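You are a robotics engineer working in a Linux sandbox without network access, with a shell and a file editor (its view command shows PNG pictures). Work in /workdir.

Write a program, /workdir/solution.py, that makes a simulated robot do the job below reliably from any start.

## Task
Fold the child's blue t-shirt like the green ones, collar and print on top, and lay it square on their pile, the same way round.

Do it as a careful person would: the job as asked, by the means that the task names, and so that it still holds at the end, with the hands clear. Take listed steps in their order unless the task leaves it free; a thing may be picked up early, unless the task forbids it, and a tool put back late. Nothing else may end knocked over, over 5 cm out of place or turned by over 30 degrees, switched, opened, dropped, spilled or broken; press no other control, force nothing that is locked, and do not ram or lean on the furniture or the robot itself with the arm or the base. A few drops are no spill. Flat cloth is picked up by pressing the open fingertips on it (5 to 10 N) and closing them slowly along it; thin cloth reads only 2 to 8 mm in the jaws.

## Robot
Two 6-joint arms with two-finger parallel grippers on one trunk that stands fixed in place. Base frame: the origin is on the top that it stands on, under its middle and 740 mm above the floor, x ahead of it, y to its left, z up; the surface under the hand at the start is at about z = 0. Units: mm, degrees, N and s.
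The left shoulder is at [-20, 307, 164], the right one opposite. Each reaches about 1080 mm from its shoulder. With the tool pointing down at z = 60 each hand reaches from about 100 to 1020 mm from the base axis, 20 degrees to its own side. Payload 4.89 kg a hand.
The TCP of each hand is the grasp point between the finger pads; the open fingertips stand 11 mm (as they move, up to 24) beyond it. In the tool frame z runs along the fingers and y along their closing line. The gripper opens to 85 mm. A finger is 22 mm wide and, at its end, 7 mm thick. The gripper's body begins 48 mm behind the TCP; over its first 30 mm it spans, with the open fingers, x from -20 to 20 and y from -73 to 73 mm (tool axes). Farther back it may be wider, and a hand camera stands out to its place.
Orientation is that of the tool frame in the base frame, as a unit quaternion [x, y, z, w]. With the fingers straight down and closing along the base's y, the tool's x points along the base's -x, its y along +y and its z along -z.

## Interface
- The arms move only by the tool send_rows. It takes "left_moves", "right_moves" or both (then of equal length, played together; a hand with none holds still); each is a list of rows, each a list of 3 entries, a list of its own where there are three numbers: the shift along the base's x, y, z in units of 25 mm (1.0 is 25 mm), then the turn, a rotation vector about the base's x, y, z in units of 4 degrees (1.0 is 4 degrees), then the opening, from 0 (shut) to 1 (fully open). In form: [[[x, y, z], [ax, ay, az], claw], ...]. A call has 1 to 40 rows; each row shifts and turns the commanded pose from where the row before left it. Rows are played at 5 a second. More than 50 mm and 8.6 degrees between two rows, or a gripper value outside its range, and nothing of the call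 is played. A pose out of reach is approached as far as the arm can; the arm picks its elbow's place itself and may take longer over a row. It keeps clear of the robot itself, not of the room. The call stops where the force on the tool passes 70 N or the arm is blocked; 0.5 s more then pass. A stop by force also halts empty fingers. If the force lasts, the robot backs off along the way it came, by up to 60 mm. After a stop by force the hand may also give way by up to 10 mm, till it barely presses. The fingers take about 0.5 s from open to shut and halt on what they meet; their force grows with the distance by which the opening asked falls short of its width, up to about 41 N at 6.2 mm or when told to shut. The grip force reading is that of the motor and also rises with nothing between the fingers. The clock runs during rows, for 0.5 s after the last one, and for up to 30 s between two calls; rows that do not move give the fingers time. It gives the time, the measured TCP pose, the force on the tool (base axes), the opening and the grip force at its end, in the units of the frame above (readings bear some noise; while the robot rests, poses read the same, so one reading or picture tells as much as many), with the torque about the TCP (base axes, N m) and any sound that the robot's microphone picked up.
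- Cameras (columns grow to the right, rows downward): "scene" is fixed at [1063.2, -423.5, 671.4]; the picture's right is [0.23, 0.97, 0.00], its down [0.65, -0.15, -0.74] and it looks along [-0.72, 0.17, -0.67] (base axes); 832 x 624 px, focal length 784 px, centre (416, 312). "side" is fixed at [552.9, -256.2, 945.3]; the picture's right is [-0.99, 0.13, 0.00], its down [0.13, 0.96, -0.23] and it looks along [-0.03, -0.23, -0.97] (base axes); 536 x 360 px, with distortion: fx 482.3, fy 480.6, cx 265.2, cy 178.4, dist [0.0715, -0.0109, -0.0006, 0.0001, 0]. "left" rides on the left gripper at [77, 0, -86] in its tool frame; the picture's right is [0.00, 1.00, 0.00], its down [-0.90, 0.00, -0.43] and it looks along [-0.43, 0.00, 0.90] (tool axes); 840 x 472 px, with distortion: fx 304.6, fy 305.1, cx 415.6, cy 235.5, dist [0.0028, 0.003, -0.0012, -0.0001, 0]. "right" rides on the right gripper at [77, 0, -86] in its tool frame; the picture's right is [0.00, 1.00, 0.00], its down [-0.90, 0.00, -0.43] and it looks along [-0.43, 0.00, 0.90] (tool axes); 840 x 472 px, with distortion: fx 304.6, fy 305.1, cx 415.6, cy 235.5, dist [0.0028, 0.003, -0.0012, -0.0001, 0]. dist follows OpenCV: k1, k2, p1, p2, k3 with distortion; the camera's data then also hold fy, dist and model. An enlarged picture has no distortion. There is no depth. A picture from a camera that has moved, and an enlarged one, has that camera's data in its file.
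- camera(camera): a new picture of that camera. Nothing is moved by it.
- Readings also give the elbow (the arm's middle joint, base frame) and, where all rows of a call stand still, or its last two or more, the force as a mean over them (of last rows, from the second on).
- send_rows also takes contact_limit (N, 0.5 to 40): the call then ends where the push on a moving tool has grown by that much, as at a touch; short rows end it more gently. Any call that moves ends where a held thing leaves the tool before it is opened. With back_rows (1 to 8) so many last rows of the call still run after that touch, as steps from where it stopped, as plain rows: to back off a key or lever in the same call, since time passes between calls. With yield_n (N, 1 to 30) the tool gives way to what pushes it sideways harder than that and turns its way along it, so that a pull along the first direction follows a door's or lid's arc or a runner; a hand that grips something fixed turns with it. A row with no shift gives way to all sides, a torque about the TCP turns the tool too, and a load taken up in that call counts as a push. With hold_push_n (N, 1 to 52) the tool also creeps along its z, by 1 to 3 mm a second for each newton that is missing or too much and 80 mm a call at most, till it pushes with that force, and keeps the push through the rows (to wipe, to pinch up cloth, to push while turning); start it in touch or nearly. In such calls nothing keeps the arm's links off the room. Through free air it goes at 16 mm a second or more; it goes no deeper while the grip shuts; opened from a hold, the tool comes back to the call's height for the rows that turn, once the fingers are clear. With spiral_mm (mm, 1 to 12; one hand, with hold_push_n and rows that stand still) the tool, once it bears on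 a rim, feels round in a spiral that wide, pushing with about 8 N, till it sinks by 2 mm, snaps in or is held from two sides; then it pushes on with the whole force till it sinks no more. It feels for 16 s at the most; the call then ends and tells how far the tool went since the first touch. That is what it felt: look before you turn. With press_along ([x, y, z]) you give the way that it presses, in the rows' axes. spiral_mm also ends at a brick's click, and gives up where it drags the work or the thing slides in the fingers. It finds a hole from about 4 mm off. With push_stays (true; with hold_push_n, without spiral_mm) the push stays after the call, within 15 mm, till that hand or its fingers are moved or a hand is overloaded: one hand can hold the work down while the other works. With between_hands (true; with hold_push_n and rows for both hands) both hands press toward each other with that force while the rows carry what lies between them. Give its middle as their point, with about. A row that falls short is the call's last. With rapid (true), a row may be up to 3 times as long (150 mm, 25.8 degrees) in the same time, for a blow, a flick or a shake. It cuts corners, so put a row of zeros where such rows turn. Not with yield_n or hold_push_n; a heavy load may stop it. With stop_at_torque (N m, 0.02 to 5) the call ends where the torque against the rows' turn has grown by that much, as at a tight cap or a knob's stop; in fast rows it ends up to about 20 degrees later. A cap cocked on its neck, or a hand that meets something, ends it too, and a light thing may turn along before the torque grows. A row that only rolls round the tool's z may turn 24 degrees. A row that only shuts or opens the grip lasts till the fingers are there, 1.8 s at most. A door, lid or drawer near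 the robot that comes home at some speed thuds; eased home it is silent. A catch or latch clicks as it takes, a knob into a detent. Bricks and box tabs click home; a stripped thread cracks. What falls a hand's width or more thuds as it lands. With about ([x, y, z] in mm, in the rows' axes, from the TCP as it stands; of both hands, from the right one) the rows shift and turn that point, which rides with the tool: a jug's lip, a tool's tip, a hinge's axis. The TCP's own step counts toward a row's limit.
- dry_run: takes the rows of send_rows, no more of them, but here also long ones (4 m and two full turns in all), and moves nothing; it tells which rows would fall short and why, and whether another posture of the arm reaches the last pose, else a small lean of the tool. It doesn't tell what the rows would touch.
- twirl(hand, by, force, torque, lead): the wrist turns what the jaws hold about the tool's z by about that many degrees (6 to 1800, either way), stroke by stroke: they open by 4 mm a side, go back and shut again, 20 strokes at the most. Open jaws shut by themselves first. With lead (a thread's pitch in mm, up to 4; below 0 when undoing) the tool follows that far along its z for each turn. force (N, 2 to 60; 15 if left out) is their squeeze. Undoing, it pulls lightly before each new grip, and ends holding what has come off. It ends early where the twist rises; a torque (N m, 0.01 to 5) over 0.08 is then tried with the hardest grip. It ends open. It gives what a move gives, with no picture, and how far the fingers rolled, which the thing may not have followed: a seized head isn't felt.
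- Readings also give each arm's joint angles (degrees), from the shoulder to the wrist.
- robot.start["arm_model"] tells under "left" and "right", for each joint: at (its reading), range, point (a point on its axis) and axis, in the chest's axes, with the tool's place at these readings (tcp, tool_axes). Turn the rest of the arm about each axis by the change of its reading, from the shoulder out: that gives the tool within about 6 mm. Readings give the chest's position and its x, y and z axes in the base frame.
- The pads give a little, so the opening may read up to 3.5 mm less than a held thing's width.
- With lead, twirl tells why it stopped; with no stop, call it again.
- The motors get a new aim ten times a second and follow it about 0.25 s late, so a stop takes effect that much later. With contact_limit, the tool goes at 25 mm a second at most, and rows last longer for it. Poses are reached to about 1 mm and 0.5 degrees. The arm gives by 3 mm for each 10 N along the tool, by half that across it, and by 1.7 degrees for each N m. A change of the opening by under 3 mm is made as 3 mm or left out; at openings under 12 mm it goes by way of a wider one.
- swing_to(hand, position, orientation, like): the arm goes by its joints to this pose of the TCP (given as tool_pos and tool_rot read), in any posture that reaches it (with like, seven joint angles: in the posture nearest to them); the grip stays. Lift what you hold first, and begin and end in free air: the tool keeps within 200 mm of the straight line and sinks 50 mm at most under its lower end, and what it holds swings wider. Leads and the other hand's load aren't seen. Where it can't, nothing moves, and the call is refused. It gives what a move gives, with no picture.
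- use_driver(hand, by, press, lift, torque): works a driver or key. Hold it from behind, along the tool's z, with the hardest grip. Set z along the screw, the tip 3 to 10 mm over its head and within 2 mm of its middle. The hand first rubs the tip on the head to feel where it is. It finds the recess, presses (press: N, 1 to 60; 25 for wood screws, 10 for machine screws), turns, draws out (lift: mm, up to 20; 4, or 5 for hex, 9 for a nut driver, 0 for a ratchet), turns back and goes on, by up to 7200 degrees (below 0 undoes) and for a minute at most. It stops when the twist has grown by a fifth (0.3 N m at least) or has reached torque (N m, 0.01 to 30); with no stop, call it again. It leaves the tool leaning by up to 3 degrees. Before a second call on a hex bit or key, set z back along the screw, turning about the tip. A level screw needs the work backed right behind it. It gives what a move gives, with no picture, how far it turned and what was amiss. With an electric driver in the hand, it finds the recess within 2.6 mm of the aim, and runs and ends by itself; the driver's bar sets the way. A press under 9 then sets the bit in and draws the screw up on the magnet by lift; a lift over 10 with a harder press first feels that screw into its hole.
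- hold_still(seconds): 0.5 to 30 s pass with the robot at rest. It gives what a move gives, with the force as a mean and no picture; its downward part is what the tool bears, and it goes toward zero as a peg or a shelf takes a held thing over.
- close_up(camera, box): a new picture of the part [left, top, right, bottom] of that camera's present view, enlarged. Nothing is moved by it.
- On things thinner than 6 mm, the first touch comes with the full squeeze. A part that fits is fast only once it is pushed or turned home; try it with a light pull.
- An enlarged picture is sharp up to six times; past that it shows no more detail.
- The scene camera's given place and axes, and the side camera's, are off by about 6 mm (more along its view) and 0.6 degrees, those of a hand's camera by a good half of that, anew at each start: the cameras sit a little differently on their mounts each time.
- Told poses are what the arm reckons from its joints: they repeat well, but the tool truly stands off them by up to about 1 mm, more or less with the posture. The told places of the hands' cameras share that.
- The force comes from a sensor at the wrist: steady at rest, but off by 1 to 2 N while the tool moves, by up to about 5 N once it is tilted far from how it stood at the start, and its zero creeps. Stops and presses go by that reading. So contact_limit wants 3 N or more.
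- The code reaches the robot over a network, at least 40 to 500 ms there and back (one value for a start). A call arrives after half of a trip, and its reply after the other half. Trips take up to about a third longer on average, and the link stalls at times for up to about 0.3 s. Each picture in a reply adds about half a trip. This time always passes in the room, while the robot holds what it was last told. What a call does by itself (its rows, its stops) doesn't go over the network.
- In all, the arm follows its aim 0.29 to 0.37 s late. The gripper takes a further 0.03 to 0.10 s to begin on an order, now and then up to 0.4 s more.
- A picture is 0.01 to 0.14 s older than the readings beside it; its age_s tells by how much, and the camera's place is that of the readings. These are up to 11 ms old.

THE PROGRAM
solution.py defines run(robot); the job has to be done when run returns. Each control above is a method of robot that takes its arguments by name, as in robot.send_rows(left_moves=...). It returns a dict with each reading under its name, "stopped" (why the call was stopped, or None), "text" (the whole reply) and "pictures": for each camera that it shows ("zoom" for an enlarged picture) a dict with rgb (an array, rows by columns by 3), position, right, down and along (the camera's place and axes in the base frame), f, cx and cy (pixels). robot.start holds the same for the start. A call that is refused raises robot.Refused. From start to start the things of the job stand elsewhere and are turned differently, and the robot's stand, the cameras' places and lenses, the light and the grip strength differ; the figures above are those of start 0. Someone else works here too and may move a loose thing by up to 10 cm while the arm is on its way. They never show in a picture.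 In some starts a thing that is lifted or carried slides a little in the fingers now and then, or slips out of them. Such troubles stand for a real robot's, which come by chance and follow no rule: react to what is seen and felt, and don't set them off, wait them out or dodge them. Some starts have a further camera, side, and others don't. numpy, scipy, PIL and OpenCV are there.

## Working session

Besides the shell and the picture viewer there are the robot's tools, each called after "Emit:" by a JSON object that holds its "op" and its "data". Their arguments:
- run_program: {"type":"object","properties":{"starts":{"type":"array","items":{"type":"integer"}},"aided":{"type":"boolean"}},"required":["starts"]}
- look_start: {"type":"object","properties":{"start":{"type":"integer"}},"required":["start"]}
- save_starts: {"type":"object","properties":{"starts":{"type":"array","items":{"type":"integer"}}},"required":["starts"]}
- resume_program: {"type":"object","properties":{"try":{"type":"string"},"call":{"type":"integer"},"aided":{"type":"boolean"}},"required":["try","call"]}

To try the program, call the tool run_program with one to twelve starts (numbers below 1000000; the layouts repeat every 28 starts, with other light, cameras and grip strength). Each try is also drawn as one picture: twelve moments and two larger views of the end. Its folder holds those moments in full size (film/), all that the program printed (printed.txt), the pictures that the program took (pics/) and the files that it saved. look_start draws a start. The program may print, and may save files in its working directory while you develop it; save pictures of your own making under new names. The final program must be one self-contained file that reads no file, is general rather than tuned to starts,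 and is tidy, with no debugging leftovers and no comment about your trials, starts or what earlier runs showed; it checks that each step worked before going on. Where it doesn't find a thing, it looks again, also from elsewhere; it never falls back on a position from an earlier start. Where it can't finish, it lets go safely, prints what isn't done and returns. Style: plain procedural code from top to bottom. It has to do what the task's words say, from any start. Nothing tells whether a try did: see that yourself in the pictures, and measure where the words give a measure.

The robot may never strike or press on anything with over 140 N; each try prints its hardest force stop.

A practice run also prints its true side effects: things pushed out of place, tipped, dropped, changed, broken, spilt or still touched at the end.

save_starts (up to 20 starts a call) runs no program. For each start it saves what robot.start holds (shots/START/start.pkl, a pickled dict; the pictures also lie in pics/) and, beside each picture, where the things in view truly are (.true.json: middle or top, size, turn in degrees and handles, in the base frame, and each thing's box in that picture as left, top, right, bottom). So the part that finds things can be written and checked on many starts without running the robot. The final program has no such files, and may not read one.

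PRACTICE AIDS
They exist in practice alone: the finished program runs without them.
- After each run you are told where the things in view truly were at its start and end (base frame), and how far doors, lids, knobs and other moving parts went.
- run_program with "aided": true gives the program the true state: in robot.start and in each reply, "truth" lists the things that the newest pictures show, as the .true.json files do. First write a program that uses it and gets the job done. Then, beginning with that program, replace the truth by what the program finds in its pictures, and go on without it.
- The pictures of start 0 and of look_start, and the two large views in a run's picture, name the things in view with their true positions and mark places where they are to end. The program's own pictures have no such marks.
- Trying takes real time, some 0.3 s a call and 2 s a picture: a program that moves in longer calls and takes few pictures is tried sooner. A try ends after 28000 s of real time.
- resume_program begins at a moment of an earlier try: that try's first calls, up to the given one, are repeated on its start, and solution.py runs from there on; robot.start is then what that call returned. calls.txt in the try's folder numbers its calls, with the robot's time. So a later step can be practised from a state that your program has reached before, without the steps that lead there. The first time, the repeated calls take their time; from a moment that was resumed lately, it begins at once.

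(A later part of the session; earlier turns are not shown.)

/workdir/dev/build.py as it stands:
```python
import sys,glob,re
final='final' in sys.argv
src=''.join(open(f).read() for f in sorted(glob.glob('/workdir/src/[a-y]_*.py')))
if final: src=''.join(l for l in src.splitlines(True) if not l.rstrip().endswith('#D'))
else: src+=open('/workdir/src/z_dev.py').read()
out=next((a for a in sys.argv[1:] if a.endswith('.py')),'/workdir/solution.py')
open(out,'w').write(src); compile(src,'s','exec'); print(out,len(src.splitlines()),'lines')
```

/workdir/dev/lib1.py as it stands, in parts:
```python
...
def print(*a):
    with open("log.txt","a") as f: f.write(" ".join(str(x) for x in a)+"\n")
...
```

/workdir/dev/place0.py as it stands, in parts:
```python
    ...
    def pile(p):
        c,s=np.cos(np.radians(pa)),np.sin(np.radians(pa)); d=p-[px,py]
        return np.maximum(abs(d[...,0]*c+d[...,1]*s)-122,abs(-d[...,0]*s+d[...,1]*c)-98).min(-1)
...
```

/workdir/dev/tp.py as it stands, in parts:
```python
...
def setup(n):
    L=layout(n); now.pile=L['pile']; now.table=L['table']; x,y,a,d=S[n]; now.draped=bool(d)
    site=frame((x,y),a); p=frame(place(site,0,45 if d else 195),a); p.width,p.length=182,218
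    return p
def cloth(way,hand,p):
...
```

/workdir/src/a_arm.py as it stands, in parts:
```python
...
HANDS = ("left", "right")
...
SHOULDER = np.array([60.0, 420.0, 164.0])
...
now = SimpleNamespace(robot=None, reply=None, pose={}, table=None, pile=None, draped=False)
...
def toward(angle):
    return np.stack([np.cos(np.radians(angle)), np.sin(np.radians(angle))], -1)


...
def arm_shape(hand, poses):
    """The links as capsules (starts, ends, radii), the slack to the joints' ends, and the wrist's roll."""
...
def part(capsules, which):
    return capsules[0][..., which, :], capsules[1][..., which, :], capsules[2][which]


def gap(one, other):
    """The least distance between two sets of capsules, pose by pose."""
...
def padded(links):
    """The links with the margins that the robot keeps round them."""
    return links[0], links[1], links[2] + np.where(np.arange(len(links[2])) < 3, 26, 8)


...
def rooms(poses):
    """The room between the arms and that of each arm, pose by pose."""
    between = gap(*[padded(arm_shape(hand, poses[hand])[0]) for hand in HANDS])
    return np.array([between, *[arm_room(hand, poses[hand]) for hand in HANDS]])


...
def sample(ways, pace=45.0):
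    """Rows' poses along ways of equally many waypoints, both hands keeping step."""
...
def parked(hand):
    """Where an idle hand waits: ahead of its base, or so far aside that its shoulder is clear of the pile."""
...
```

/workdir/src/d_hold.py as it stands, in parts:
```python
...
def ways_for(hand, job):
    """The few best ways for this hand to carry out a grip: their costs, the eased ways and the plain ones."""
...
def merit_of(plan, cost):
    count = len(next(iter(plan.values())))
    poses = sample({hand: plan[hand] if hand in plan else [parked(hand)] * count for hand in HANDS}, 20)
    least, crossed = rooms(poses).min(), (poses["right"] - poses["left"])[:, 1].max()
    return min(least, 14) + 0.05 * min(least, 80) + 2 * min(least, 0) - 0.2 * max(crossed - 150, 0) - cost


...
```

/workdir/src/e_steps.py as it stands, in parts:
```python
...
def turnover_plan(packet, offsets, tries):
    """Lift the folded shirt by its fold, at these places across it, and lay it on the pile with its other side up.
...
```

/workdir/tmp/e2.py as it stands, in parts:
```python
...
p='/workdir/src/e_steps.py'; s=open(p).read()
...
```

```bash
cd /workdir; cat src/b_see.py; cat src/c_shape.py
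```

```text
# ---------------------------------------------------------------- seeing

CELL = 2.0
GRID = np.stack(np.meshgrid(np.arange(-150, 1000, CELL), np.arange(-900, 800, CELL), indexing="ij"), -1)
UNSEEN, OTHER, TABLE, BLUE, GREEN, PRINT = range(6)
PILE_HEIGHT = 42.0
PILE_TOP = PILE_HEIGHT - 8
ROUNDED_EDGES = 8.0


def project(picture, points):
    """Pixels of points in the base frame (not a number where out of sight), and their depth."""
    ray = points - picture["position"]
    depth = ray @ picture["along"]
    x, y = [ray @ picture[axis] / np.where(depth > 20, depth, np.nan) for axis in ("right", "down")]
    k1, k2, p1, p2, k3 = picture.get("dist", np.zeros(5))
    r2 = x * x + y * y
    stretch = np.where(r2 < 4, 1 + k1 * r2 + k2 * r2 ** 2 + k3 * r2 ** 3, np.nan)
    x, y = (x * stretch + 2 * p1 * x * y + p2 * (r2 + 2 * x * x),
            y * stretch + 2 * p2 * x * y + p1 * (r2 + 2 * y * y))
    return np.stack([picture["cx"] + picture["f"] * x, picture["cy"] + picture.get("fy", picture["f"]) * y], -1), depth


def disc(radius):
    return cv2.getStructuringElement(cv2.MORPH_ELLIPSE, (2 * int(radius) + 1,) * 2)


def grown(mask, radius):
    return cv2.dilate(mask.astype(np.uint8), disc(radius)) > 0


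def shrunk(mask, radius):
    return ~grown(~mask, radius)


def classify(picture):
    """A label for each pixel, by its colour next to that of the smooth, bright table."""
    log = np.log(cv2.GaussianBlur(picture["rgb"].astype(np.float32), (0, 0), 0.9) + 4)
    light = log.mean(2)
    rough = cv2.blur(np.hypot(cv2.Sobel(light, -1, 1, 0), cv2.Sobel(light, -1, 0, 1)) / 8, (7, 7))
    tint = log[..., [0, 2]] - log[..., 1:2]
    plain = (rough < np.percentile(rough, 45)) & (np.abs(tint).max(2) < 0.22)
    plain &= light >= np.percentile(light[plain], 60)
    light = light - np.median(light[plain])
    red, blue = np.moveaxis(tint - np.median(tint[plain], 0), 2, 0)
    labels = np.full(light.shape, OTHER, np.uint8)
    labels[(np.maximum(np.abs(red), np.abs(blue)) < 0.06) & (light > -0.7) & (rough < 0.03)] = TABLE
    labels[(red - blue > 0.13) & (red > -0.03) & (light > -0.45) | (red > 0.4) & (light > -0.9)] = PRINT
    labels[(red < -0.08) & (blue < -0.2) & (light > -1.7)] = GREEN
    labels[(blue - red > 0.28) & (blue > 0.05) & (light > -1.7)] = BLUE
    fingers = light < -1.35
    fingers[:int(picture["cy"]) + 40] = False
    labels[grown(grown(shrunk(fingers, 3), 3), 14) & (labels != BLUE) & (labels != GREEN)] = UNSEEN
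    return labels


def hide_robot(labels, picture, hand):
    """Mark as unseen what the arms and the mast cover in the picture of this hand."""
    shapes = [part(arm_shape(arm, now.pose[arm][None])[0], slice(5 if arm == hand else None)) for arm in HANDS]
    for starts, ends, radii in [(s[0], e[0], r) for s, e, r in shapes] + [MAST]:
        for start, end, radius in zip(starts, ends, radii):
            points = np.linspace(start, end, 2 + int(np.linalg.norm(end - start) / 20))
            points = points[points[:, 2] > 0.7 * radius]
            for point, pixel, depth in zip(points, *project(picture, points)):
                if depth > radius and np.isfinite(pixel).all():
                    size = picture["f"] * (radius + 6) * np.linalg.norm(point - picture["position"]) / depth ** 2
                    cv2.circle(labels, tuple(int(v) for v in pixel), int(size), UNSEEN, -1)


def ground(points, margin=0.0):
    """The height of what lies under the points: the table or, within the margin of it, the pile."""
    return PILE_HEIGHT * (outside(now.pile, points) < margin)


def under_cloth(points):
    """The height at which spread cloth lies; draped over the pile it slopes down from the pile's edges."""
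    return now.draped * PILE_HEIGHT * np.clip(1 - outside(now.pile, points) / 60, 0, 1)


def top_view(hand, height):
    """A new picture of this hand's camera as a map of labels, for things at this height."""
    picture = now.robot.camera(camera=hand)["pictures"][hand]
    labels = classify(picture)
    hide_robot(labels, picture, hand)
    pixels = project(picture, np.dstack([GRID, np.broadcast_to(height, GRID.shape[:2])]))[0]
    pixels = np.nan_to_num(pixels, nan=-9).astype(np.float32)
    view = cv2.remap(labels, pixels[..., 0], pixels[..., 1], cv2.INTER_NEAREST)
    keep(picture, hand, height, view)  #D
    return view


def merged(first, second):
    return np.where(first == UNSEEN, second, first)


def largest(mask):
    parts, count = ndimage.label(mask)
    return parts == 1 + np.argmax(np.bincount(parts.ravel())[1:]) if count else mask


def garment(view, colour):
    """The cells of the largest thing of this colour on the table, with its print."""
    cloth = (view == colour) & (outside(now.table, GRID) < 90)
    cloth = largest(grown(shrunk(cloth, 1), 1))
    prints, _ = ndimage.label(grown(view == PRINT, 4) & (outside(now.table, GRID) < -5))
    own, others = [np.bincount(prints[mask], minlength=prints.max() + 1)
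                   for mask in (cloth, view == (GREEN if colour == BLUE else BLUE))]
    touching = (own > 8 * others)[prints] & (prints > 0) & (view == PRINT) & grown(cloth, 25)
    return largest(ndimage.binary_fill_holes(shrunk(grown(cloth | grown(touching, 2), 3), 3)))


def area(mask):
    return mask.sum() * CELL ** 2


def rectangle(points, near_angle):
    """The least rectangle round the points, its length lying nearest to this angle."""
    middle, size, angle = cv2.minAreaRect(points.astype(np.float32))
    quarters = int(np.round(wrap(near_angle - angle) / 90))
    box = frame(middle, wrap(angle + 90 * quarters))
    box.length, box.width = size[::-1] if quarters % 2 else size
    return box


def fit_table(view):
    """The rectangle that takes in the most table and the least floor."""
    view, points = view[::3, ::3], GRID[::3, ::3]
    votes = np.where(view == TABLE, 1.0, np.where(view == OTHER, -1.0, 0.0))
    votes[(view == GREEN) | (view == PRINT)] = -0.2
    votes[np.linalg.norm(points - [200, 0], axis=-1) < 150] = 1
    points, votes = points[votes != 0], votes[votes != 0]
    step, half, best = 6.0, 220, None
    for angle in np.arange(0, 90, 0.75):
        axes = frame((200, 0), angle)
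        across, along = [np.round(v / step).astype(int) + half for v in measure(axes, points)]
        sums = np.bincount(across * 2 * half + along, votes, 4 * half ** 2).reshape(2 * half, -1)
        low, high = [half - 20, half - 20], [half + 20, half + 20]
        for k in (0, 1) * 3:
            strip = 0.01 + (sums[low[0]:high[0]].sum(0) if k else sums[:, low[1]:high[1]].sum(1))
            high[k] = half + 1 + np.argmax(np.cumsum(strip[half:]))
            low[k] = half - 1 - np.argmax(np.cumsum(strip[half - 1::-1]))
        score = sums[low[0]:high[0], low[1]:high[1]].sum()
        if best is None or score > best[0]:
            table = frame(place(axes, *((np.add(low, high) - 1) / 2 - half) * step), angle)
            table.width, table.length = np.subtract(high, low) * step
            best = score, table
    return best[1]


def camera_pose(spot, height, yaw=0.0, tilt=25.0):
    """The pose at which a hand's camera stands over the spot; at a tilt of 25 it looks straight down."""
    return np.r_[spot + 23 * toward(yaw), height, yaw, -tilt * toward(yaw), OPEN]


def survey(height):
    """A map of all that lies before the robot, seen by both hands."""
    view = np.zeros(GRID.shape[:2], np.uint8)
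    for x, tilt in ((480, 25), (560, 0)):
        travel({hand: eased(hand, [camera_pose(np.array([x, y]), 430, tilt=tilt)])[0][0]
                for hand, y in zip(HANDS, (230, -330))})
        for hand in HANDS:
            view = merged(view, top_view(hand, height))
    return view


def view_from(spot, height, yaw=0.0):
    """The map that the better placed hand sees from over the spot."""
    choices = []
    for hand in HANDS:
        (pose,), (lean,) = eased(hand, [camera_pose(spot, 380, yaw)])
        score = min(arm_room(hand, pose[None])[0], 14) - lean + 0.02 * SIDE[hand] * spot[1]
        choices.append((score, hand, pose))
    _, hand, pose = max(choices, key=lambda choice: choice[0])
    travel({hand: pose})
    return top_view(hand, height)


def sighting(view, colour, height):
    mask = garment(view, colour)
    return SimpleNamespace(view=view, height=height, mask=mask, points=GRID[mask], print=GRID[mask & (view == PRINT)])


def glance(colour, height):
    """What the two hands see of a garment from where they are."""
    return sighting(merged(*[top_view(hand, height) for hand in HANDS]), colour, height)


def look(colour, near, height):
    """Look at a garment from above, and from further places till its whole outline is seen."""
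    for _ in range(4):
        view = np.zeros(GRID.shape[:2], np.uint8)
        for offset in ((40, 0), (200, 0), (-90, 0)):
            view = merged(view, view_from(near + offset, height))
            seen = sighting(view, colour, height)
            if area(seen.mask) < 8000 or np.linalg.norm(seen.points.mean(0) - near) > 130:
                break
            if area(grown(seen.mask, 3) & (view == UNSEEN) & (from_feet(GRID) > 25)) < 150 or offset[0] < 0:
                return seen
        if area(seen.mask) < 8000:
            seen = sighting(survey(height), colour, height)
        if area(seen.mask) >= 4000:
            near = seen.points.mean(0)
    raise Unfinished("the %s is not to be seen" % ("blue shirt" if colour == BLUE else "pile of green shirts"))


def pile_of(seen):
    """The pile's rectangle, with 'along' pointing to its collar, away from its print."""
    if len(seen.print) < 100:
        return None
    pile = rectangle(seen.points, angle_of(seen.points.mean(0) - seen.print.mean(0)))
    pile.width, pile.length = pile.width + ROUNDED_EDGES, pile.length + ROUNDED_EDGES
    return pile


def look_at_pile(near):
    for shift in (0, 60, -60):
        pile = pile_of(look(GREEN, near + [shift, 0], PILE_TOP))
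        if pile:
            note("pile", pile.origin, pile.angle, pile.width, pile.length)  #D
            return pile
    raise Unfinished("the print on the pile is not to be seen")


def look_at_shirt(near, thickness):
    """Look at the blue shirt, and at the pile too if bare table shows where that was."""
    seen = look(BLUE, near, thickness + under_cloth(GRID))
    if area((seen.view == TABLE) & (outside(now.pile, GRID) < -40)) > 600:
        now.pile = look_at_pile(now.pile.origin)
    return seen

# ---------------------------------------------------------------- the shirt's shape

HALF_OUTLINE = np.array([(0, 0), (80, 0), (157, 0), (157, 130), (157, 255), (205, 258), (237, 325),
                         (135, 385), (50, 425), *itertools.product((0, 80), range(70, 400, 70))], float)
OUTLINE = np.vstack([HALF_OUTLINE, HALF_OUTLINE * [-1, 1]])


def farthest(points, direction, depth=3.0):
    """The middle of the points that lie farthest in a direction."""
    extent = points @ direction
    return points[extent > extent.max() - depth].mean(0)


def sleeves_of_heap(seen):
    """Tips and inward directions of the sleeves, left then right, where the heap fans out from its print."""
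    if len(seen.print) < 40:
        return None
    apex = farthest(seen.print, unit(seen.print.mean(0) - seen.points.mean(0)), 30)
    rays = seen.points - apex
    distance = np.linalg.norm(rays, axis=1)
    bearing = wrap(angle_of(rays) - angle_of(rays.mean(0)))
    far = distance > 165
    if far.sum() < 100 or not 50 < np.ptp(bearing[far]) < 125:
        return None
    sleeves = []
    for side in (1, -1):
        lobe = far & (side * bearing > (side * bearing[far]).max() - 11)
        if not 175 < distance[lobe].max() < 275:
            return None
        end = seen.points[lobe & (distance > distance[lobe].max() - 35)].mean(0)
        inward = unit(apex - end)
        sleeves.append((end - inward * ((end - seen.points[lobe]) @ inward).max(), angle_of(inward)))
    return sleeves


def sleeves_of_spread(seen, site):
    """The same for a shirt that lies roughly spread on its site."""
    upper = seen.points[measure(site, seen.points)[1] > 200]
    if len(upper) < 100:
        return None
    tips = [farthest(upper, side * site.across) for side in (-1, 1)]
    if np.linalg.norm(tips[1] - tips[0]) < 350:
        return None
    return [(tip, angle_of(upper[np.linalg.norm(upper - tip, axis=1) < 60].mean(0) - tip)) for tip in tips]


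def hem_of(seen, site):
    """Axes in the middle of the hem, with its width, if the hem lies straight and free."""
    left, right = [farthest(seen.points, side * site.across - site.along, 2) for side in (-1, 1)]
    hem = frame((left + right) / 2, angle_of(right - left) + 90)
    hem.width = np.linalg.norm(right - left)
    across, along = measure(hem, seen.points)
    filled = ((np.abs(across) < hem.width / 2) & (along > 0) & (along < 100)).sum() * CELL ** 2 / (100 * hem.width + 1)
    note("hem", hem.origin, hem.angle, hem.width, filled, along.min())  #D
    return hem if 255 < hem.width < 345 and filled > 0.85 and along.min() > -35 else None


def edge_at(points, axes, across, side=1):
    """How far along the axes the cloth reaches at this place across them (with side -1, backward)."""
    offsets, along = measure(axes, points)
    near = np.abs(offsets - across) < 6
    return side * (side * along[near]).max() if near.any() else np.nan


def shoulders_of(points, axes):
    """How far across the axes the middle of the shoulders lies, and how far along them the points of the neck."""
    across, along = measure(axes, points)
    middle = np.percentile(across[np.abs(along - along.max() + 85) < 25], [1, 99]).mean()
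    return np.array([middle, np.mean([along[np.abs(across - middle - side * 50) < 22].max(initial=0) for side in (-1, 1)])])


def cloth_length(axes, across, along):
    """The length of cloth from the hem to this place, up and down the pile where it is draped."""
    line = place(axes, across, np.linspace(0, along, 60))
    return np.linalg.norm(np.diff(np.column_stack([line, 1.25 * under_cloth(line)]), axis=0), axis=1).sum()


def body_of(seen, site):
    """Axes from the middle of the hem to that of the shoulders, with the length to the points of the neck."""
    hem = np.mean([farthest(seen.points, side * site.across - site.along, 2) for side in (-1, 1)], 0)
    along = (seen.points - hem) @ site.along
    body = frame(hem, angle_of(seen.points[along > 0.58 * along.max()].mean(0) - hem))
    body.length = cloth_length(body, 0, shoulders_of(seen.points, body)[1])
    return body


def follow(axes, before, after, side):
    """The axes, moved as the hem corner and the shoulder on this side have moved from one look to the next."""
    old, new = [np.array([farthest(seen.points, side * axes.across + slant * axes.along) for slant in (-1, 0.5)])
                for seen in (before, after)]
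    old_axes, new_axes = [frame(marks.mean(0), angle_of(marks[1] - marks[0])) for marks in (old, new)]
    return frame(place(new_axes, *measure(old_axes, axes.origin)), axes.angle + wrap(new_axes.angle - old_axes.angle))


def lies_flat(seen, site):
    """Whether the shirt lies on its face at its full length, with both shoulders and sleeves out."""
    hem = hem_of(seen, site)
    if hem is None or len(seen.print) > 40:
        return False
    body = body_of(seen, site)
    across = measure(body, seen.points)[0]
    shoulders = [cloth_length(body, offset, edge_at(seen.points, body, offset)) for offset in (-110, 110)]
    note("spread", body.origin, body.angle, body.length, shoulders, across.min(), across.max(), area(seen.mask))  #D
    return (body.length > 402 and np.min(shoulders) > 376 - 6 * now.draped
            and hem.width > 280 and min(-across.min(), across.max()) > 170)


def site_for(angle):
    """The best place to spread the shirt with its collar pointing at this angle: axes at the hem, with a merit.

    Where the table is too small, the shirt's upper half is draped over the pile.
    The shirt is first laid farther along, by the site's lead, and then drawn back.
    """
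    middles = np.stack(np.meshgrid(np.arange(250, 520, 5.0), np.arange(-200, 201, 5.0)), -1).reshape(-1, 2)
    axes = frame(-235 * toward(angle), angle)
    cloth = middles[:, None] + place(axes, *OUTLINE.T)
    from_pile, from_robot = outside(now.pile, cloth), from_feet(cloth).min(1)
    draped = from_pile.min(1) < -15
    first_laid = middles[:, None] + place(axes, np.array([-200, 200]), 410)
    on_table = ((10 - outside(now.table, cloth).max(1)).clip(max=45)
                - 0.15 * outside(now.table, first_laid).max(1).clip(0))
    from_arms = np.linalg.norm(np.abs(cloth) - SHOULDER[:2], axis=-1).min(1)
    off_robot = 3 * (from_robot - 55).clip(max=0) + 0.1 * from_robot.clip(max=90) + 0.4 * (from_arms - 215).clip(max=0)
    off_pile = (0.3 * from_pile.min(1).clip(0, 50) + 0.3 * from_pile[:, np.abs(OUTLINE[:, 0]) > 200].min(1).clip(0, 70)
                + 0.5 * from_pile[:, OUTLINE[:, 1] < 100].min(1).clip(max=0))
    awkward = (0.02 * np.abs(middles[:, 0] - 390) + 0.0006 * middles[:, 1] ** 2 + 0.3 * abs(angle)
               + 0.08 * abs(wrap(now.pile.angle + 180 - angle))
               + draped * (0.5 * abs(angle) + 0.15 * (middles[:, 0] - 335).clip(0)))
    merit = on_table + off_robot + off_pile - awkward
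    pick = np.argmax(merit)
    site = frame(middles[pick] + axes.origin, angle)
    site.merit, site.draped = merit[pick], bool(draped[pick])
    site.lead = next((lead for lead in (175, 160, 145, 130)
                      if outside(now.pile, place(site, np.array([-130, 130]), lead + 25)).min() > 30), 115)
    site.merit -= 0.1 * (175 - site.lead)
    return site
```

```bash
cd /workdir; cat src/d_hold.py; cat src/z_dev.py; cat dev/tp2.py; cat dev/sm.sh
```

```text
# ---------------------------------------------------------------- holding cloth

UPRIGHT = (0, 0)


def off_edge(spot, closing, opening):
    """Zero where no fingertip comes near an edge of the pile, and less the nearer one does."""
    reach = opening / 2 + 7
    distance = outside(now.pile, place(frame(spot, closing), *np.meshgrid([-11, 11], [-reach, 0, reach])))
    return min(max(distance.min() - 10, -distance.max() - 2), 0)


def on_one_level(choices, opening):
    """The first of these (spot, closing angle) pairs at which no fingertip is near an edge of the pile."""
    return max(choices, key=lambda choice: off_edge(*choice, opening))


def grip(spot, closing, opening, thickness, way, turns=(0,), cloth=None):
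    """A pinch and the way to carry it.

    The jaws close along the angle 'closing', or turned from it by one of 'turns'.
    A waypoint is (place, height, lean, turn of the wrist since the pinch).
    """
    margins = np.array([off_edge(spot, closing + turn, opening) for turn in turns])
    turns = np.array(turns)[margins > margins.max() - 2]
    fingers = spot + toward(closing + np.r_[turns, turns + 180]) * opening / 2
    height = max(ground(fingers, 10).max(), under_cloth(spot)) + thickness
    poses = [np.r_[spot, height, 0, UPRIGHT, opening]]
    poses += [np.r_[point, z, turn, lean, 0] for point, z, lean, turn in way]
    return SimpleNamespace(way=np.array(poses), closing=closing, turns=turns, cloth=cloth)


def ways_for(hand, job):
    """The few best ways for this hand to carry out a grip: their costs, the eased ways and the plain ones."""
    found = []
    for turn, flip in itertools.product(job.turns, (90, -90)):
        plain = job.way.copy()
        plain[:, 3] += job.closing + turn + flip
        roll = arm_shape(hand, plain)[2]
        plain[:, 3] -= 360 * SIDE[hand] * np.round((roll.max() + roll.min()) / 720)
        way, leans = eased(hand, plain, job.closing + turn + 90, job.cloth)
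        cost = 0.15 * abs(turn) + 0.15 * leans[0] + 0.15 * np.mean(leans)
        found.append((min(arm_room(hand, way).min(), 14) - cost, cost, way, plain))
    return [entry[1:] for entry in sorted(found, key=lambda entry: -entry[0])[:4]]


def relaxed(plan):
    """A plan for two hands, with as little lean and twist added as gives both arms room at every waypoint."""
    plain = np.array([sample(plan, 80)[hand] for hand in HANDS])
    plain[:, 1:, 6] = 0
    count, sideways = plain.shape[1], toward(plain[:, 0, 3])
    added, chance = np.zeros((2, count, 3)), np.random.default_rng(0)
    for step in np.geomspace(12, 1, 60):
        tries = added + step * chance.normal(size=(12, 2, 1, 3)) * (chance.random((12, 2, 1, 3)) < 0.6)
        tries[0] = added
        tries[:, :, 0, 0] = 0
        tries[:, :, 0, 1:] = sideways * (tries[:, :, 0, 1:] * sideways).sum(-1, keepdims=True)
        poses = plain + np.pad(tries, ((0, 0), (0, 0), (0, 0), (3, 1)))
        room = rooms(dict(zip(HANDS, poses.swapaxes(0, 1).reshape(2, -1, 7)))).reshape(3, -1, count)
        kinks = tries - ndimage.uniform_filter1d(added, 3, axis=1, mode="nearest")
        cost = (np.minimum(room - 18, 0) ** 2).sum(0) + (0.01 * tries ** 2 + 0.4 * kinks ** 2).sum((1, 3))
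        added = tries[cost.argmin(0), :, np.arange(count)].swapaxes(0, 1)
    return dict(zip(HANDS, plain + np.pad(added, ((0, 0), (0, 0), (3, 1)))))


def merit_of(plan, cost):
    count = len(next(iter(plan.values())))
    poses = sample({hand: plan[hand] if hand in plan else [parked(hand)] * count for hand in HANDS}, 20)
    least, crossed = rooms(poses).min(), (poses["right"] - poses["left"])[:, 1].max()
    return min(least, 14) + 0.05 * min(least, 80) + 2 * min(least, 0) - 0.2 * max(crossed - 150, 0) - cost


def plan_grips(*jobs, fittings=2):
    """Share one or two grips out to the hands. Gives each hand's way, and the plan's merit.

    Where two arms are short of room, their leans are fitted to each other in so many of the best plans.
    """
    plans, to_fit = [], []
    for hands in itertools.permutations(HANDS, len(jobs)):
        found = []
        for choice in itertools.product(*[ways_for(hand, job) for hand, job in zip(hands, jobs)]):
            costs, ways, plain = zip(*choice)
            plan = dict(zip(hands, ways))
            found.append((merit_of(plan, sum(costs)), plan, sum(costs), dict(zip(hands, plain))))
        found.sort(key=lambda entry: -entry[0])
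        plans.append(found[0][:2])
        to_fit += found[:fittings * (len(jobs) - 1)]
    for _, _, cost, plain in sorted(to_fit, key=lambda entry: -entry[0]):
        if max(merit for merit, _ in plans) < 10 - cost:
            fitted = relaxed(plain)
            leans = np.linalg.norm([fitted[hand][[0, -1], 4:6] - plain[hand][[0, -1], 4:6] for hand in HANDS], axis=-1)
            plans.append((merit_of(fitted, max(cost, leans.sum(0) @ [0.3, 0.1])), fitted))
    merit, plan = max(plans, key=lambda entry: entry[0])
    note("plan", merit, *[(hand, way[0], way[-1]) for hand, way in plan.items()])  #D
    return plan, merit


def still_there(plan, seen):
    """Whether the hands' cameras, close above their spots, see the shirt where it was seen before."""
    for hand, way in plan.items():
        view = top_view(hand, seen.height)
        near = (np.linalg.norm(GRID - way[0][:2], axis=-1) < 90) & (view != UNSEEN) & (seen.view != UNSEEN)
        bare = shrunk((view == TABLE) | (view == GREEN), 2)
        wrong = near & (bare & shrunk(seen.mask, 7) | (view == BLUE) & ~grown(seen.mask, 11))
        note("still", hand, area(wrong), area(near))  #D
        if area(wrong) > 900 and np.linalg.norm(way[0][4:6]) < 30:
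            return False
    return True


def along_fingers(pose, distance):
    return rotation(pose[None]).apply([0, 0, distance])[0]


def touching(pose):
    """The pose at which the open fingertips touch where the shut ones would."""
    corner = 11 * np.sin(np.radians(np.linalg.norm(pose[4:6])))
    return changed(pose, along_fingers(pose, FINGERTIP - finger_reach(pose[6])) + [0, 0, corner])


def hover(plan):
    return travel({hand: changed(touching(way[0]), (0, 0, 70)) for hand, way in plan.items()})


def within_reach(plan):
    return hover(plan) and in_reach(plan)


def pinch(plan, seen, thickness=0.0):
    """Press the open fingertips on the cloth and close them. Tells whether every hand has so much cloth."""
    if not hover(plan) or not still_there(plan, seen):
        return False
    in_reach(plan)  #D
    spots = {hand: touching(way[0]) for hand, way in plan.items()}
    move({hand: [spot] for hand, spot in spots.items()}, pace=25)
    for rows in (3, 4, 6, 8, 12):
        move({hand: [now.pose[hand]] * rows for hand in plan}, hold_push_n=7, press_along=[0, 0, -1])
        if min(now.reply[hand + "_ft_force"][2] for hand in plan) > 5:
            break
    opening = max(spot[6] for spot in spots.values())
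    steps = [share * opening for share in (0.7, 0.45) if share * opening > 13] + [0]
    move({hand: [changed(now.pose[hand], along_fingers(now.pose[hand], finger_reach(opening) - finger_reach(step)), step)
                 for step in steps] for hand in plan})
    if all(holds(hand) and now.reply[hand + "_width"] > thickness for hand in plan):
        return True
    release(plan, opening)
    return False


def release(hands, opening=24):
    """Open the jaws and draw the fingers out of the cloth."""
    ways = {}
    for hand in hands:
        opened = changed(now.pose[hand], opening=opening)
        back = along_fingers(opened, -30)
        ways[hand] = [opened, *eased(hand, [changed(opened, back + [0, 0, rise]) for rise in (8, 60)])[0]]
    move(ways)


def carry(plan, first=1, last=None, pace=45.0):
    return move({hand: way[first:last] for hand, way in plan.items()}, pace)


def put_down(plan, backward):
    """After a mishap, lower what is still held along the rest of its way, or back along the way it came."""
    at = np.argmin(sum(np.linalg.norm(way[:, :3] - now.pose[hand][:3], axis=1) for hand, way in plan.items()))
    ways = {hand: way[max(at - 1, 0)::-1] if backward else way[min(at + 1, len(way) - 1):] for hand, way in plan.items()}
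    move({hand: [changed(pose, (0, 0, 4), 0) for pose in way] for hand, way in ways.items()})


def stretch(plan, at):
    """Draw the hands apart, by way of waypoint 'at', till the cloth is taut; they then stay as far apart."""
    middle = np.mean([now.pose[hand][:2] for hand in HANDS], 0)
    outward = {hand: np.r_[unit(now.pose[hand][:2] - middle), 0] for hand in HANDS}
    move({hand: [way[at], changed(way[at], 22 * outward[hand])] for hand, way in plan.items()}, pace=10, contact_limit=3)
    for hand, way in plan.items():
        way[at:, :3] += outward[hand] * ((now.pose[hand][:3] - way[at, :3]) @ outward[hand] - 4)
    return all(holds(hand) for hand in HANDS)


def lay_out(plan):
    """Lift, stretch and lay down what both hands hold. Tells whether they kept hold of it."""
    apart = np.linalg.norm((plan["left"] - plan["right"])[:, :2], axis=1)
    taut_at = np.flatnonzero(np.abs(apart - apart[-1]) > 1)[-1] + 1
    kept = carry(plan, 1, taut_at) and stretch(plan, taut_at) and carry(plan, taut_at + 1, pace=40)
    if not kept:
        put_down(plan, backward=False)
    release(plan, 36)
    return kept


def finish_fold(plan, kept):
    """Let go at the end of a fold, or take the fold back first if a hand has lost its cloth."""
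    if not kept:
        put_down(plan, backward=True)
    release(plan)


def let_go():
    """Set down whatever the hands still hold, and take them clear."""
    holding = {hand: now.pose[hand] for hand in HANDS if holds(hand)}
    if holding:
        sink = min(pose[2] - ground(pose[:2], 60) - 30 for pose in holding.values())
        move({hand: [changed(pose, (0, 0, -max(sink, 0)))] for hand, pose in holding.items()})
        release(holding, 40)
    travel({})



def _f(x):
    if isinstance(x, (list, tuple)): return "(" + " ".join(_f(v) for v in x) + ")"
    if isinstance(x, np.ndarray): return _f(x.tolist())
    if isinstance(x, (float, np.floating)): return "%.0f" % x if abs(x) > 9.5 else "%.1f" % x
    return str(x)
def note(*a):
    with open("log.txt", "a") as f: f.write(" ".join(_f(x) for x in a) + "\n")
COLS = np.array([(0,0,0),(70,70,70),(200,200,200),(220,120,40),(40,160,40),(60,220,255)], np.uint8)
def keep(picture, hand, height, view):
    import pickle, sys
    k = now.__dict__.setdefault("k", 0); now.k += 1
    fr = sys._getframe(2); names = []
    while fr and len(names) < 6: names.append(fr.f_code.co_name); fr = fr.f_back
    tag = names[0] if names[0] in ("survey", "still_there", "felt_pivot") else next((n for n in names if n not in ("view_from", "look", "look_at_shirt")), "x")
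    pic = dict(picture); pic["rgb"] = cv2.imencode(".jpg", picture["rgb"], [1, 96])[1]
    pickle.dump(dict(pic=pic, hand=hand, pose=dict(now.pose), pile=now.pile, table=now.table, draped=now.draped, view=cv2.imencode(".png", view)[1],
                     height=float(np.min(height))), open("k_%03d_%s.pkl" % (k, tag), "wb"))
    note("  pic", k, tag, hand)
class logged:
    def __init__(s, robot): s.r = robot; s.start = robot.start; s.Refused = robot.Refused; s.n = 0
    def send_rows(s, **kw):
        import time; t = time.time(); r = s.r.send_rows(**kw); s.n += 1
        note("  #%d t=%.1f real %.0f" % (s.n, r["time"], time.time() - t), *[(h[0], r[h + "_tool_pos"], "w%.1f" % r[h + "_width"], "F", r[h + "_ft_force"], "off%.0f" % np.linalg.norm(read_pose(h, 0)[:3] - now.pose[h][:3])) for h in HANDS if h + "_moves" in kw], (r["stopped"] or "")[:110])
        return r
    def camera(s, **kw):
        r = s.r.camera(**kw); s.n += 1
        for th in r.get("truth", []):
            if "blue" in th["name"]: note("   T", th["own_corners"] + [th["neck"]], "%.2f" % th["lies_open"], th["top_z"])
        return r
    def __getattr__(s, name): s.n += 1; return getattr(s.r, name)
from tp import *
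for n in [int(a) for a in sys.argv[1:] if a[0]!='-'] or range(28):
    p=setup(n); t=time.time(); plan,m=sol.turnover_plan(p,np.array([-65,65]),0); p1,m1=sol.turnover_plan(p,[0],0)
    sm=sample(plan,20)
    print(n,'two %.0f room %s cpu %.0f'%(m,rooms(sm).min(1).astype(int),time.time()-t),'maxlean',[int(np.linalg.norm(w[:,4:6],axis=1).max()) for w in plan.values()],'first',[int(np.linalg.norm(w[0,4:6])) for w in plan.values()],'one',list(p1),'%.0f'%m1,flush=True)
#!/bin/bash
run=$1; shift
for s in "$@"; do echo == $s; awk '/^   T/{t=$(NF-1)"/"$NF; next} /^  #/{n=$1; if ($0 ~ /stopped/ && $0 !~ /changed by as much/) print substr($0,1,250); next} /^  pic/{k=$2; next} /^plan/{p=p" "$2; next} /^still/{if ($3>300) print; next} /^dry every/{next} {print substr($0,1,150), "  [k" k, n, t, (p? "plans" p:"") "]"; p=""}' runs/${run}_start$s/log.txt; done
```

```bash
cd /workdir; export OMP_NUM_THREADS=1 OPENBLAS_NUM_THREADS=1; cat dev/tp.py; cat dev/mock2.py | head -80; python dev/build.py /workdir/dev/sol.py
```

```text
"""turnover plans for all layouts: clearance of the cloth to the arm"""
import sys; sys.path.insert(0,'/workdir/dev')
from mock2 import *
import re
S={}
for f in ('mk1','mk2'):
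    for l in open(f'/workdir/tmp/{f}.txt'):
        m=re.match(r'(\d+) st 8 site \(\((\S+) (\S+)\) (\S+) (\d)',l)
        if m: S[int(m[1])]=[float(x) for x in m.groups()[1:]]
def setup(n):
    L=layout(n); now.pile=L['pile']; now.table=L['table']; x,y,a,d=S[n]; now.draped=bool(d)
    site=frame((x,y),a); p=frame(place(site,0,45 if d else 195),a); p.width,p.length=182,218
    return p
def cloth(way,hand,p):
    drop=185; out=[]
    goal=frame(place(now.pile,0,p.length/2+3),now.pile.angle+180)
    top=np.flatnonzero(way[:,2]==way[:,2].max())[-1]
    for i,w in enumerate(way):
        ac=toward(w[3]); lo=np.r_[w[:2],max(w[2]-drop,10)] if i<=top+1 else np.r_[goal.origin,50]
        st=np.array([w[:3]+np.r_[s*ac*92,0] for s in(-1,0,1)]); en=np.array([lo+np.r_[s*ac*92,0] for s in(-1,0,1)])
        out.append(min(gap(part(arm_shape(h,(w if h==hand else parked(h))[None])[0],slice(5)),(st[None],en[None],np.zeros(3)))[0] for h in HANDS))
    return np.array(out)
if __name__=='__main__':
  for n in [int(a) for a in sys.argv[1:] if a[0]!='-'] or range(28):
    p=setup(n); plan,m=sol.turnover_plan(p,[0],0); (h,w),=plan.items()
    c=cloth(w,h,p); g=toward(now.pile.angle+180); r=np.array([g[1],-g[0]])
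    print(n,h[0],'%.0f'%m,sol._f(now.pile.origin),'clear',c[-15:].astype(int).tolist(),'min before',int(c[:-15].min()),'room',int(arm_room(h,w).min()),'lean',(w[-13::3,4:6]@g).astype(int).tolist(),'side',(w[-13::3,4:6]@r).astype(int).tolist())
import sys; sys.path.insert(0,'/workdir/dev')
from t_see import *
from scipy.spatial.transform import Rotation as Rot
import sol
V='-v' in sys.argv
LOG=[]
def nt(*a):
    LOG.append(a)
    if V: print(' ',*[sol._f(x) for x in a])
sol.note=nt; sol.keep=lambda *a:0; sol.logged=lambda r:r
def layout(n):
    f=f'/workdir/tmp/lay{n}.pkl'
    if os.path.exists(f): return pickle.load(open(f,'rb'))
    m=n if glob.glob(f'/workdir/runs/00[67]_start{n}') else 20 if n==22 else 7
    pics=[geo.load(f) for f in sorted(glob.glob(f'/workdir/runs/00[67]_start{m}/pics/00[2356]_[lr]*.png'))]
    v=np.zeros(GRID.shape[:2],np.uint8)
    for p in pics: v=merged(v,vw(p,0.))
    table=fit_table(v); b,g=truth(n)
    pile=frame(np.mean([x['centre'][:2] for x in g],0),g[-1]['yaw']+90) if g else frame((126,-210),144)
    pile.width,pile.length=185,224
    heap=None
    if n==2:
        now.table=table; p=min(pics,key=lambda p:np.linalg.norm(p['position'][:2]-b['centre'][:2]-np.array([60,0]))); s=seen_of(vw(p,12.)); heap=(s.points,s.print)
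    r=dict(table=table,pile=pile,c=np.array(b['own_corners'])[2:,:2],heap=heap); pickle.dump(r,open(f,'wb')); return r
def ax(c): return frame(c.mean(0),angle_of(c[1]-c[0]))
def cells(p): return np.round((np.asarray(p)-[-150,-900])/2).astype(int)
def poly(v,pts,c): cv2.fillPoly(v,[cells(pts)[:,::-1].astype(np.int32)],int(c))
def sym(h): h=np.array(h,float); return np.vstack([h,h[::-1]*[-1,1]])
def rect(b): return [place(b,a*b.width/2,d*b.length/2) for a,d in((1,1),(1,-1),(-1,-1),(-1,1))]
def daisy(v,p): cv2.circle(v,tuple(int(x) for x in cells(p)[::-1]),18,PRINT,-1)
FULL=[(157,0),(157,255),(205,258),(240,325),(135,385),(50,430),(0,415)]; STRIP=[(87,0),(94,400),(50,430),(0,415)]
class R:
    class Refused(Exception): pass
    def __init__(s,n):
        s.start=pickle.load(open(f'/workdir/shots/{n}/start.pkl','rb')); s.r=dict(s.start); s.L=layout(n); s.stage=0; s.rooms={}; s.rows=0; s.pics=0; s.prev=None
    def view(s):
        s.pics+=1
        v=np.full(GRID.shape[:2],OTHER,np.uint8); L=s.L; poly(v,rect(L['table']),TABLE); poly(v,rect(L['pile']),GREEN); daisy(v,place(L['pile'],0,-42))
        if s.stage==0:
            L2=layout(2)
            for pts,c in zip(L2['heap'],(BLUE,PRINT)):
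                m=np.zeros(v.shape,bool); q=cells(place(ax(L['c']),*measure(ax(L2['c']),pts))); m[q[:,0],q[:,1]]=1; v[shrunk(grown(m,1),1)]=c
            return v
        site=s.site; P=lambda h:place(site,*np.array(h,float).T)
        if s.stage==1: poly(v,P(sym([(147,site.lead),(155,site.lead+190),(220,site.lead+220),(200,site.lead+255),(0,site.lead+255)])),BLUE); daisy(v,place(site,0,site.lead+230))
        if s.stage==2: poly(v,P(sym(FULL)),BLUE)
        if s.stage==3: poly(v,P(FULL+[(-u,w) for u,w in STRIP[::-1]]),BLUE)
        if s.stage==4: poly(v,P(sym([(87,20),(94,230),(50,260),(0,245)] if sol.now.pose['left'][6]==0 else STRIP)),BLUE)
        if s.stage==5: poly(v,P(sym([(92,200-170*site.draped),(92,428-170*site.draped)])),BLUE)
        if s.stage>=6:
            b=L['pile']; w=[70 if s.stage<k else 92 for k in (7,8)]; poly(v,place(b,np.array([-92,92,w[0],-w[1]]),np.array([-112,-112,112,112])),BLUE); daisy(v,place(b,0,-22))
        return v
    def dry_run(s,**kw):
        assert all(len(v)<=40 for v in kw.values()); json.dumps(kw); return {'text':'every row is in reach'}
    def camera(s,**kw): return {'pictures':{'scene':None}}
    def send_rows(s,**kw):
        r=dict(s.r); fr=sys._getframe(2); who=fr.f_code.co_name
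        for h in HANDS:
            rows=kw.get(h+'_moves')
            if not rows: continue
            assert 1<=len(rows)<=40; json.dumps(rows)
            if 'contact_limit' in kw: rows=rows[:-2]
            for d,a,g in rows:
                assert np.linalg.norm(d)<=2 and np.linalg.norm(a)*4<=8.6 and 0<=g<=1,(d,a,g,who)
                r[h+'_tool_pos']=(np.array(r[h+'_tool_pos'])+np.array(d)*25).round(2).tolist()
                r[h+'_tool_rot']=(Rot.from_rotvec(np.radians(np.array(a)*4))*Rot.from_quat(r[h+'_tool_rot'])).as_quat().tolist()
                r[h+'_width']=max(85*g,3)
            n=len(rows)
        if who=='release': s.stage+=1
        r['stopped']='touch' if 'contact_limit' in kw else None
        s.rows+=n; r['time']+=0.6+0.2*n; s.r=r; r['left_ft_force']=r['right_ft_force']=[0,0,7 if 'hold_push_n' in kw else 0]; return r
_move=sol.move
def mv(ways,pace=45.,**o):
    r=now.robot; who=sys._getframe(1).f_code.co_name; k=len(next(iter(ways.values())))
    sm=sample({h:[now.pose[h],*ways.get(h,[now.pose[h]]*k)] for h in HANDS})
    key=(r.stage,'tr' if who=='travel' else 'op'); r.rooms[key]=min(r.rooms.get(key,99),rooms(sm).min())
    ok=_move(ways,pace,**o)
    if who=='release': r.stage+=1
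    return ok
sol.move=mv
/workdir/dev/sol.py 1291 lines
```

```bash
cd /workdir/dev; export OMP_NUM_THREADS=1 OPENBLAS_NUM_THREADS=1; cat > t2l.py <<'E'
from tp import *
n=int(sys.argv[1]); p=setup(n)
print('pile',now.pile.origin,now.pile.angle,'packet',p.origin,p.angle,'parked',parked('left'),parked('right'))
_pg=sol.plan_grips
def pg(*jobs,**k):
    for h in HANDS:
        for cost,way,plain in sol.ways_for(h,jobs[0])[:2]:
            plan={h:way}; count=len(way)
            poses=sample({x: plan[x] if x in plan else [parked(x)]*count for x in HANDS},20)
            print(h,'cost %.0f'%cost,'merit %.0f'%sol.merit_of(plan,cost),rooms(poses).min(1).astype(int),'crossed',int((poses["right"]-poses["left"])[:,1].max()),'lean',way[-13::3,4:6].astype(int).tolist(), cloth(way,h,p).min().round())
    return _pg(*jobs,**k)
sol.plan_grips=pg
sol.turnover_plan(p,[0],0)
E
python t2l.py 2
```

```text
pile [ 126. -210.] 144.0 packet [314.5         29.87495374] 60.0 parked [401.64248372 468.01471983 300.           8.           0.
   0.          85.        ] [ 119.9086213  -759.75867479  300.          -80.            0.
    0.           85.        ]
left cost 0 merit -223 [-73  20 184] crossed -495 lean [[-9, 7], [-12, 9], [-22, 16], [-33, 24], [-42, 25]] 52.0
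left cost 1 merit -224 [-73 -34 184] crossed -495 lean [[-9, 7], [-12, 9], [-22, 16], [-33, 24], [-42, 25]] 52.0
right cost 1 merit 10 [161 121  10] crossed -325 lean [[-9, 7], [-12, 9], [-10, -4], [-21, 3], [-40, 29]] 18.0
right cost 1 merit 10 [107 121  10] crossed -325 lean [[-23, 15], [-20, 9], [-10, -4], [-19, 0], [-40, 29]] 20.0
```

```bash
cd /workdir/dev; export OMP_NUM_THREADS=1 OPENBLAS_NUM_THREADS=1; cat > t2m.py <<'E'
from tp import *
n=int(sys.argv[1]); p=setup(n)
J=[]
sol.plan_grips=lambda *jobs,**k: J.append(jobs[0])
sol.turnover_plan(p,[0],0)
cost,way,plain=sol.ways_for('left',J[0])[0]
print(way[-13:].astype(int))
for b in (-8,-40,-60,-80,-100,-120,-140,-160):
  for r,z in ((345,300),(450,400),(300,450)):
    pose=np.r_[SHOULDER[:2]*[1,-1]+r*toward(b),z,b,0,0,85]
    L=sol.padded(arm_shape('left',way)[0]); R=sol.padded(arm_shape('right',pose[None])[0])
    g=gap(L,R); i=g.argmin()
    M=np.array([[gap(part((L[0][i:i+1],L[1][i:i+1],L[2]),slice(a,a+1)),part(R,slice(c,c+1)))[0] for c in range(11)] for a in range(11)])
    print(b,r,z,int(g.min()),i-len(way),np.unravel_index(M.argmin(),M.shape), 'cloth',int(min(gap(part(R,slice(3)),(J[0].cloth[0][k:k+1],J[0].cloth[1][k:k+1],J[0].cloth[2]))[0] for k in range(len(way)))))
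E
python t2m.py 2
```

```text
[[  22 -134  288 -126   -9    7    0]
 [  22 -134  276 -126   -9    7    0]
 [  22 -134  235 -126   -9    7    0]
 [  38 -146  229 -126  -12    9    0]
 [  58 -160  219 -126  -16   11    0]
 [  78 -175  203 -126  -19   14    0]
 [  98 -189  182 -126  -22   16    0]
 [ 117 -204  160 -126  -26   19    0]
 [ 137 -218  135 -126  -29   21    0]
 [ 157 -232  111 -126  -33   24    0]
 [ 177 -247   86 -126  -36   26    0]
 [ 190 -256   70 -126  -38   28    0]
 [ 200 -264   60 -126  -42   25    0]]
-8 345 300 -49 -4 (np.int64(8), np.int64(1)) cloth -41
-8 450 400 -50 -5 (np.int64(9), np.int64(1)) cloth -50
-8 300 450 -54 -4 (np.int64(8), np.int64(1)) cloth -34
-40 345 300 -103 -9 (np.int64(7), np.int64(2)) cloth 2
-40 450 400 -69 -3 (np.int64(7), np.int64(1)) cloth -5
-40 300 450 -113 -9 (np.int64(7), np.int64(2)) cloth 7
-60 345 300 -101 -8 (np.int64(7), np.int64(2)) cloth 18
-60 450 400 -45 -2 (np.int64(7), np.int64(1)) cloth 18
-60 300 450 -105 -7 (np.int64(7), np.int64(2)) cloth 18
-80 345 300 -73 -6 (np.int64(7), np.int64(2)) cloth 18
-80 450 400 -6 -5 (np.int64(7), np.int64(2)) cloth 18
-80 300 450 -74 -6 (np.int64(7), np.int64(2)) cloth 18
-100 345 300 -23 -5 (np.int64(7), np.int64(2)) cloth 18
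-100 450 400 35 -5 (np.int64(7), np.int64(2)) cloth 18
-100 300 450 -21 -5 (np.int64(7), np.int64(2)) cloth 18
-120 345 300 21 -8 (np.int64(7), np.int64(3)) cloth 18
-120 450 400 74 -4 (np.int64(7), np.int64(0)) cloth 18
-120 300 450 21 -7 (np.int64(7), np.int64(3)) cloth 18
-140 345 300 60 -7 (np.int64(7), np.int64(3)) cloth 18
-140 450 400 74 -4 (np.int64(7), np.int64(0)) cloth 18
-140 300 450 65 -7 (np.int64(7), np.int64(3)) cloth 18
-160 345 300 74 -4 (np.int64(7), np.int64(0)) cloth 18
-160 450 400 74 -4 (np.int64(7), np.int64(0)) cloth 18
-160 300 450 74 -4 (np.int64(7), np.int64(0)) cloth 18
```

```bash
cd /workdir/dev; export OMP_NUM_THREADS=1 OPENBLAS_NUM_THREADS=1; cat > t2n.py <<'E'
from tp import *
for n in range(28):
    p=setup(n); print(n,[int(parked(h)[3]) for h in HANDS], now.pile.origin.astype(int), int(now.pile.angle), end=' | ')
E
python t2n.py; ls /workdir/shots/2 /workdir/shots/2/pics
```

```text
0 [8, -8] [ 400 -599] 156 | 1 [8, -8] [ 297 -488] 110 | 2 [8, -80] [ 126 -210] 144 | 3 [8, -8] [ 356 -450] 145 | 4 [8, -8] [ 338 -517] 123 | 5 [8, -8] [452  51] 228 | 6 [8, -8] [405 -20] 217 | 7 [8, -8] [ 429 -578] 159 | 8 [8, -8] [ 308 -479] 133 | 9 [8, -8] [464  -5] 203 | 10 [8, -8] [ 311 -547] 137 | 11 [8, -8] [ 309 -507] 154 | 12 [8, -8] [403  32] 209 | 13 [8, -8] [ 345 -550] 137 | 14 [8, -8] [ 409 -651] 138 | 15 [8, -8] [365 -21] 252 | 16 [8, -8] [517 270] 256 | 17 [8, -8] [ 395 -509] 149 | 18 [8, -8] [511  -5] 237 | 19 [8, -8] [ 295 -516] 137 | 20 [8, -8] [469 -25] 230 | 21 [8, -8] [400  28] 217 | 22 [8, -8] [509 -34] 225 | 23 [8, -8] [450 -56] 233 | 24 [8, -8] [ 321 -478] 160 | 25 [8, -8] [450 -37] 224 | 26 [8, -8] [ 339 -446] 145 | 27 [8, -8] [428 -13] 212 | /workdir/shots/2:
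pics
start.pkl

/workdir/shots/2/pics:
000_left.json
000_left.png
000_left.true.json
000_right.json
000_right.png
000_right.true.json
000_scene.json
000_scene.png
000_scene.true.json
000_side.json
000_side.png
000_side.true.json
```

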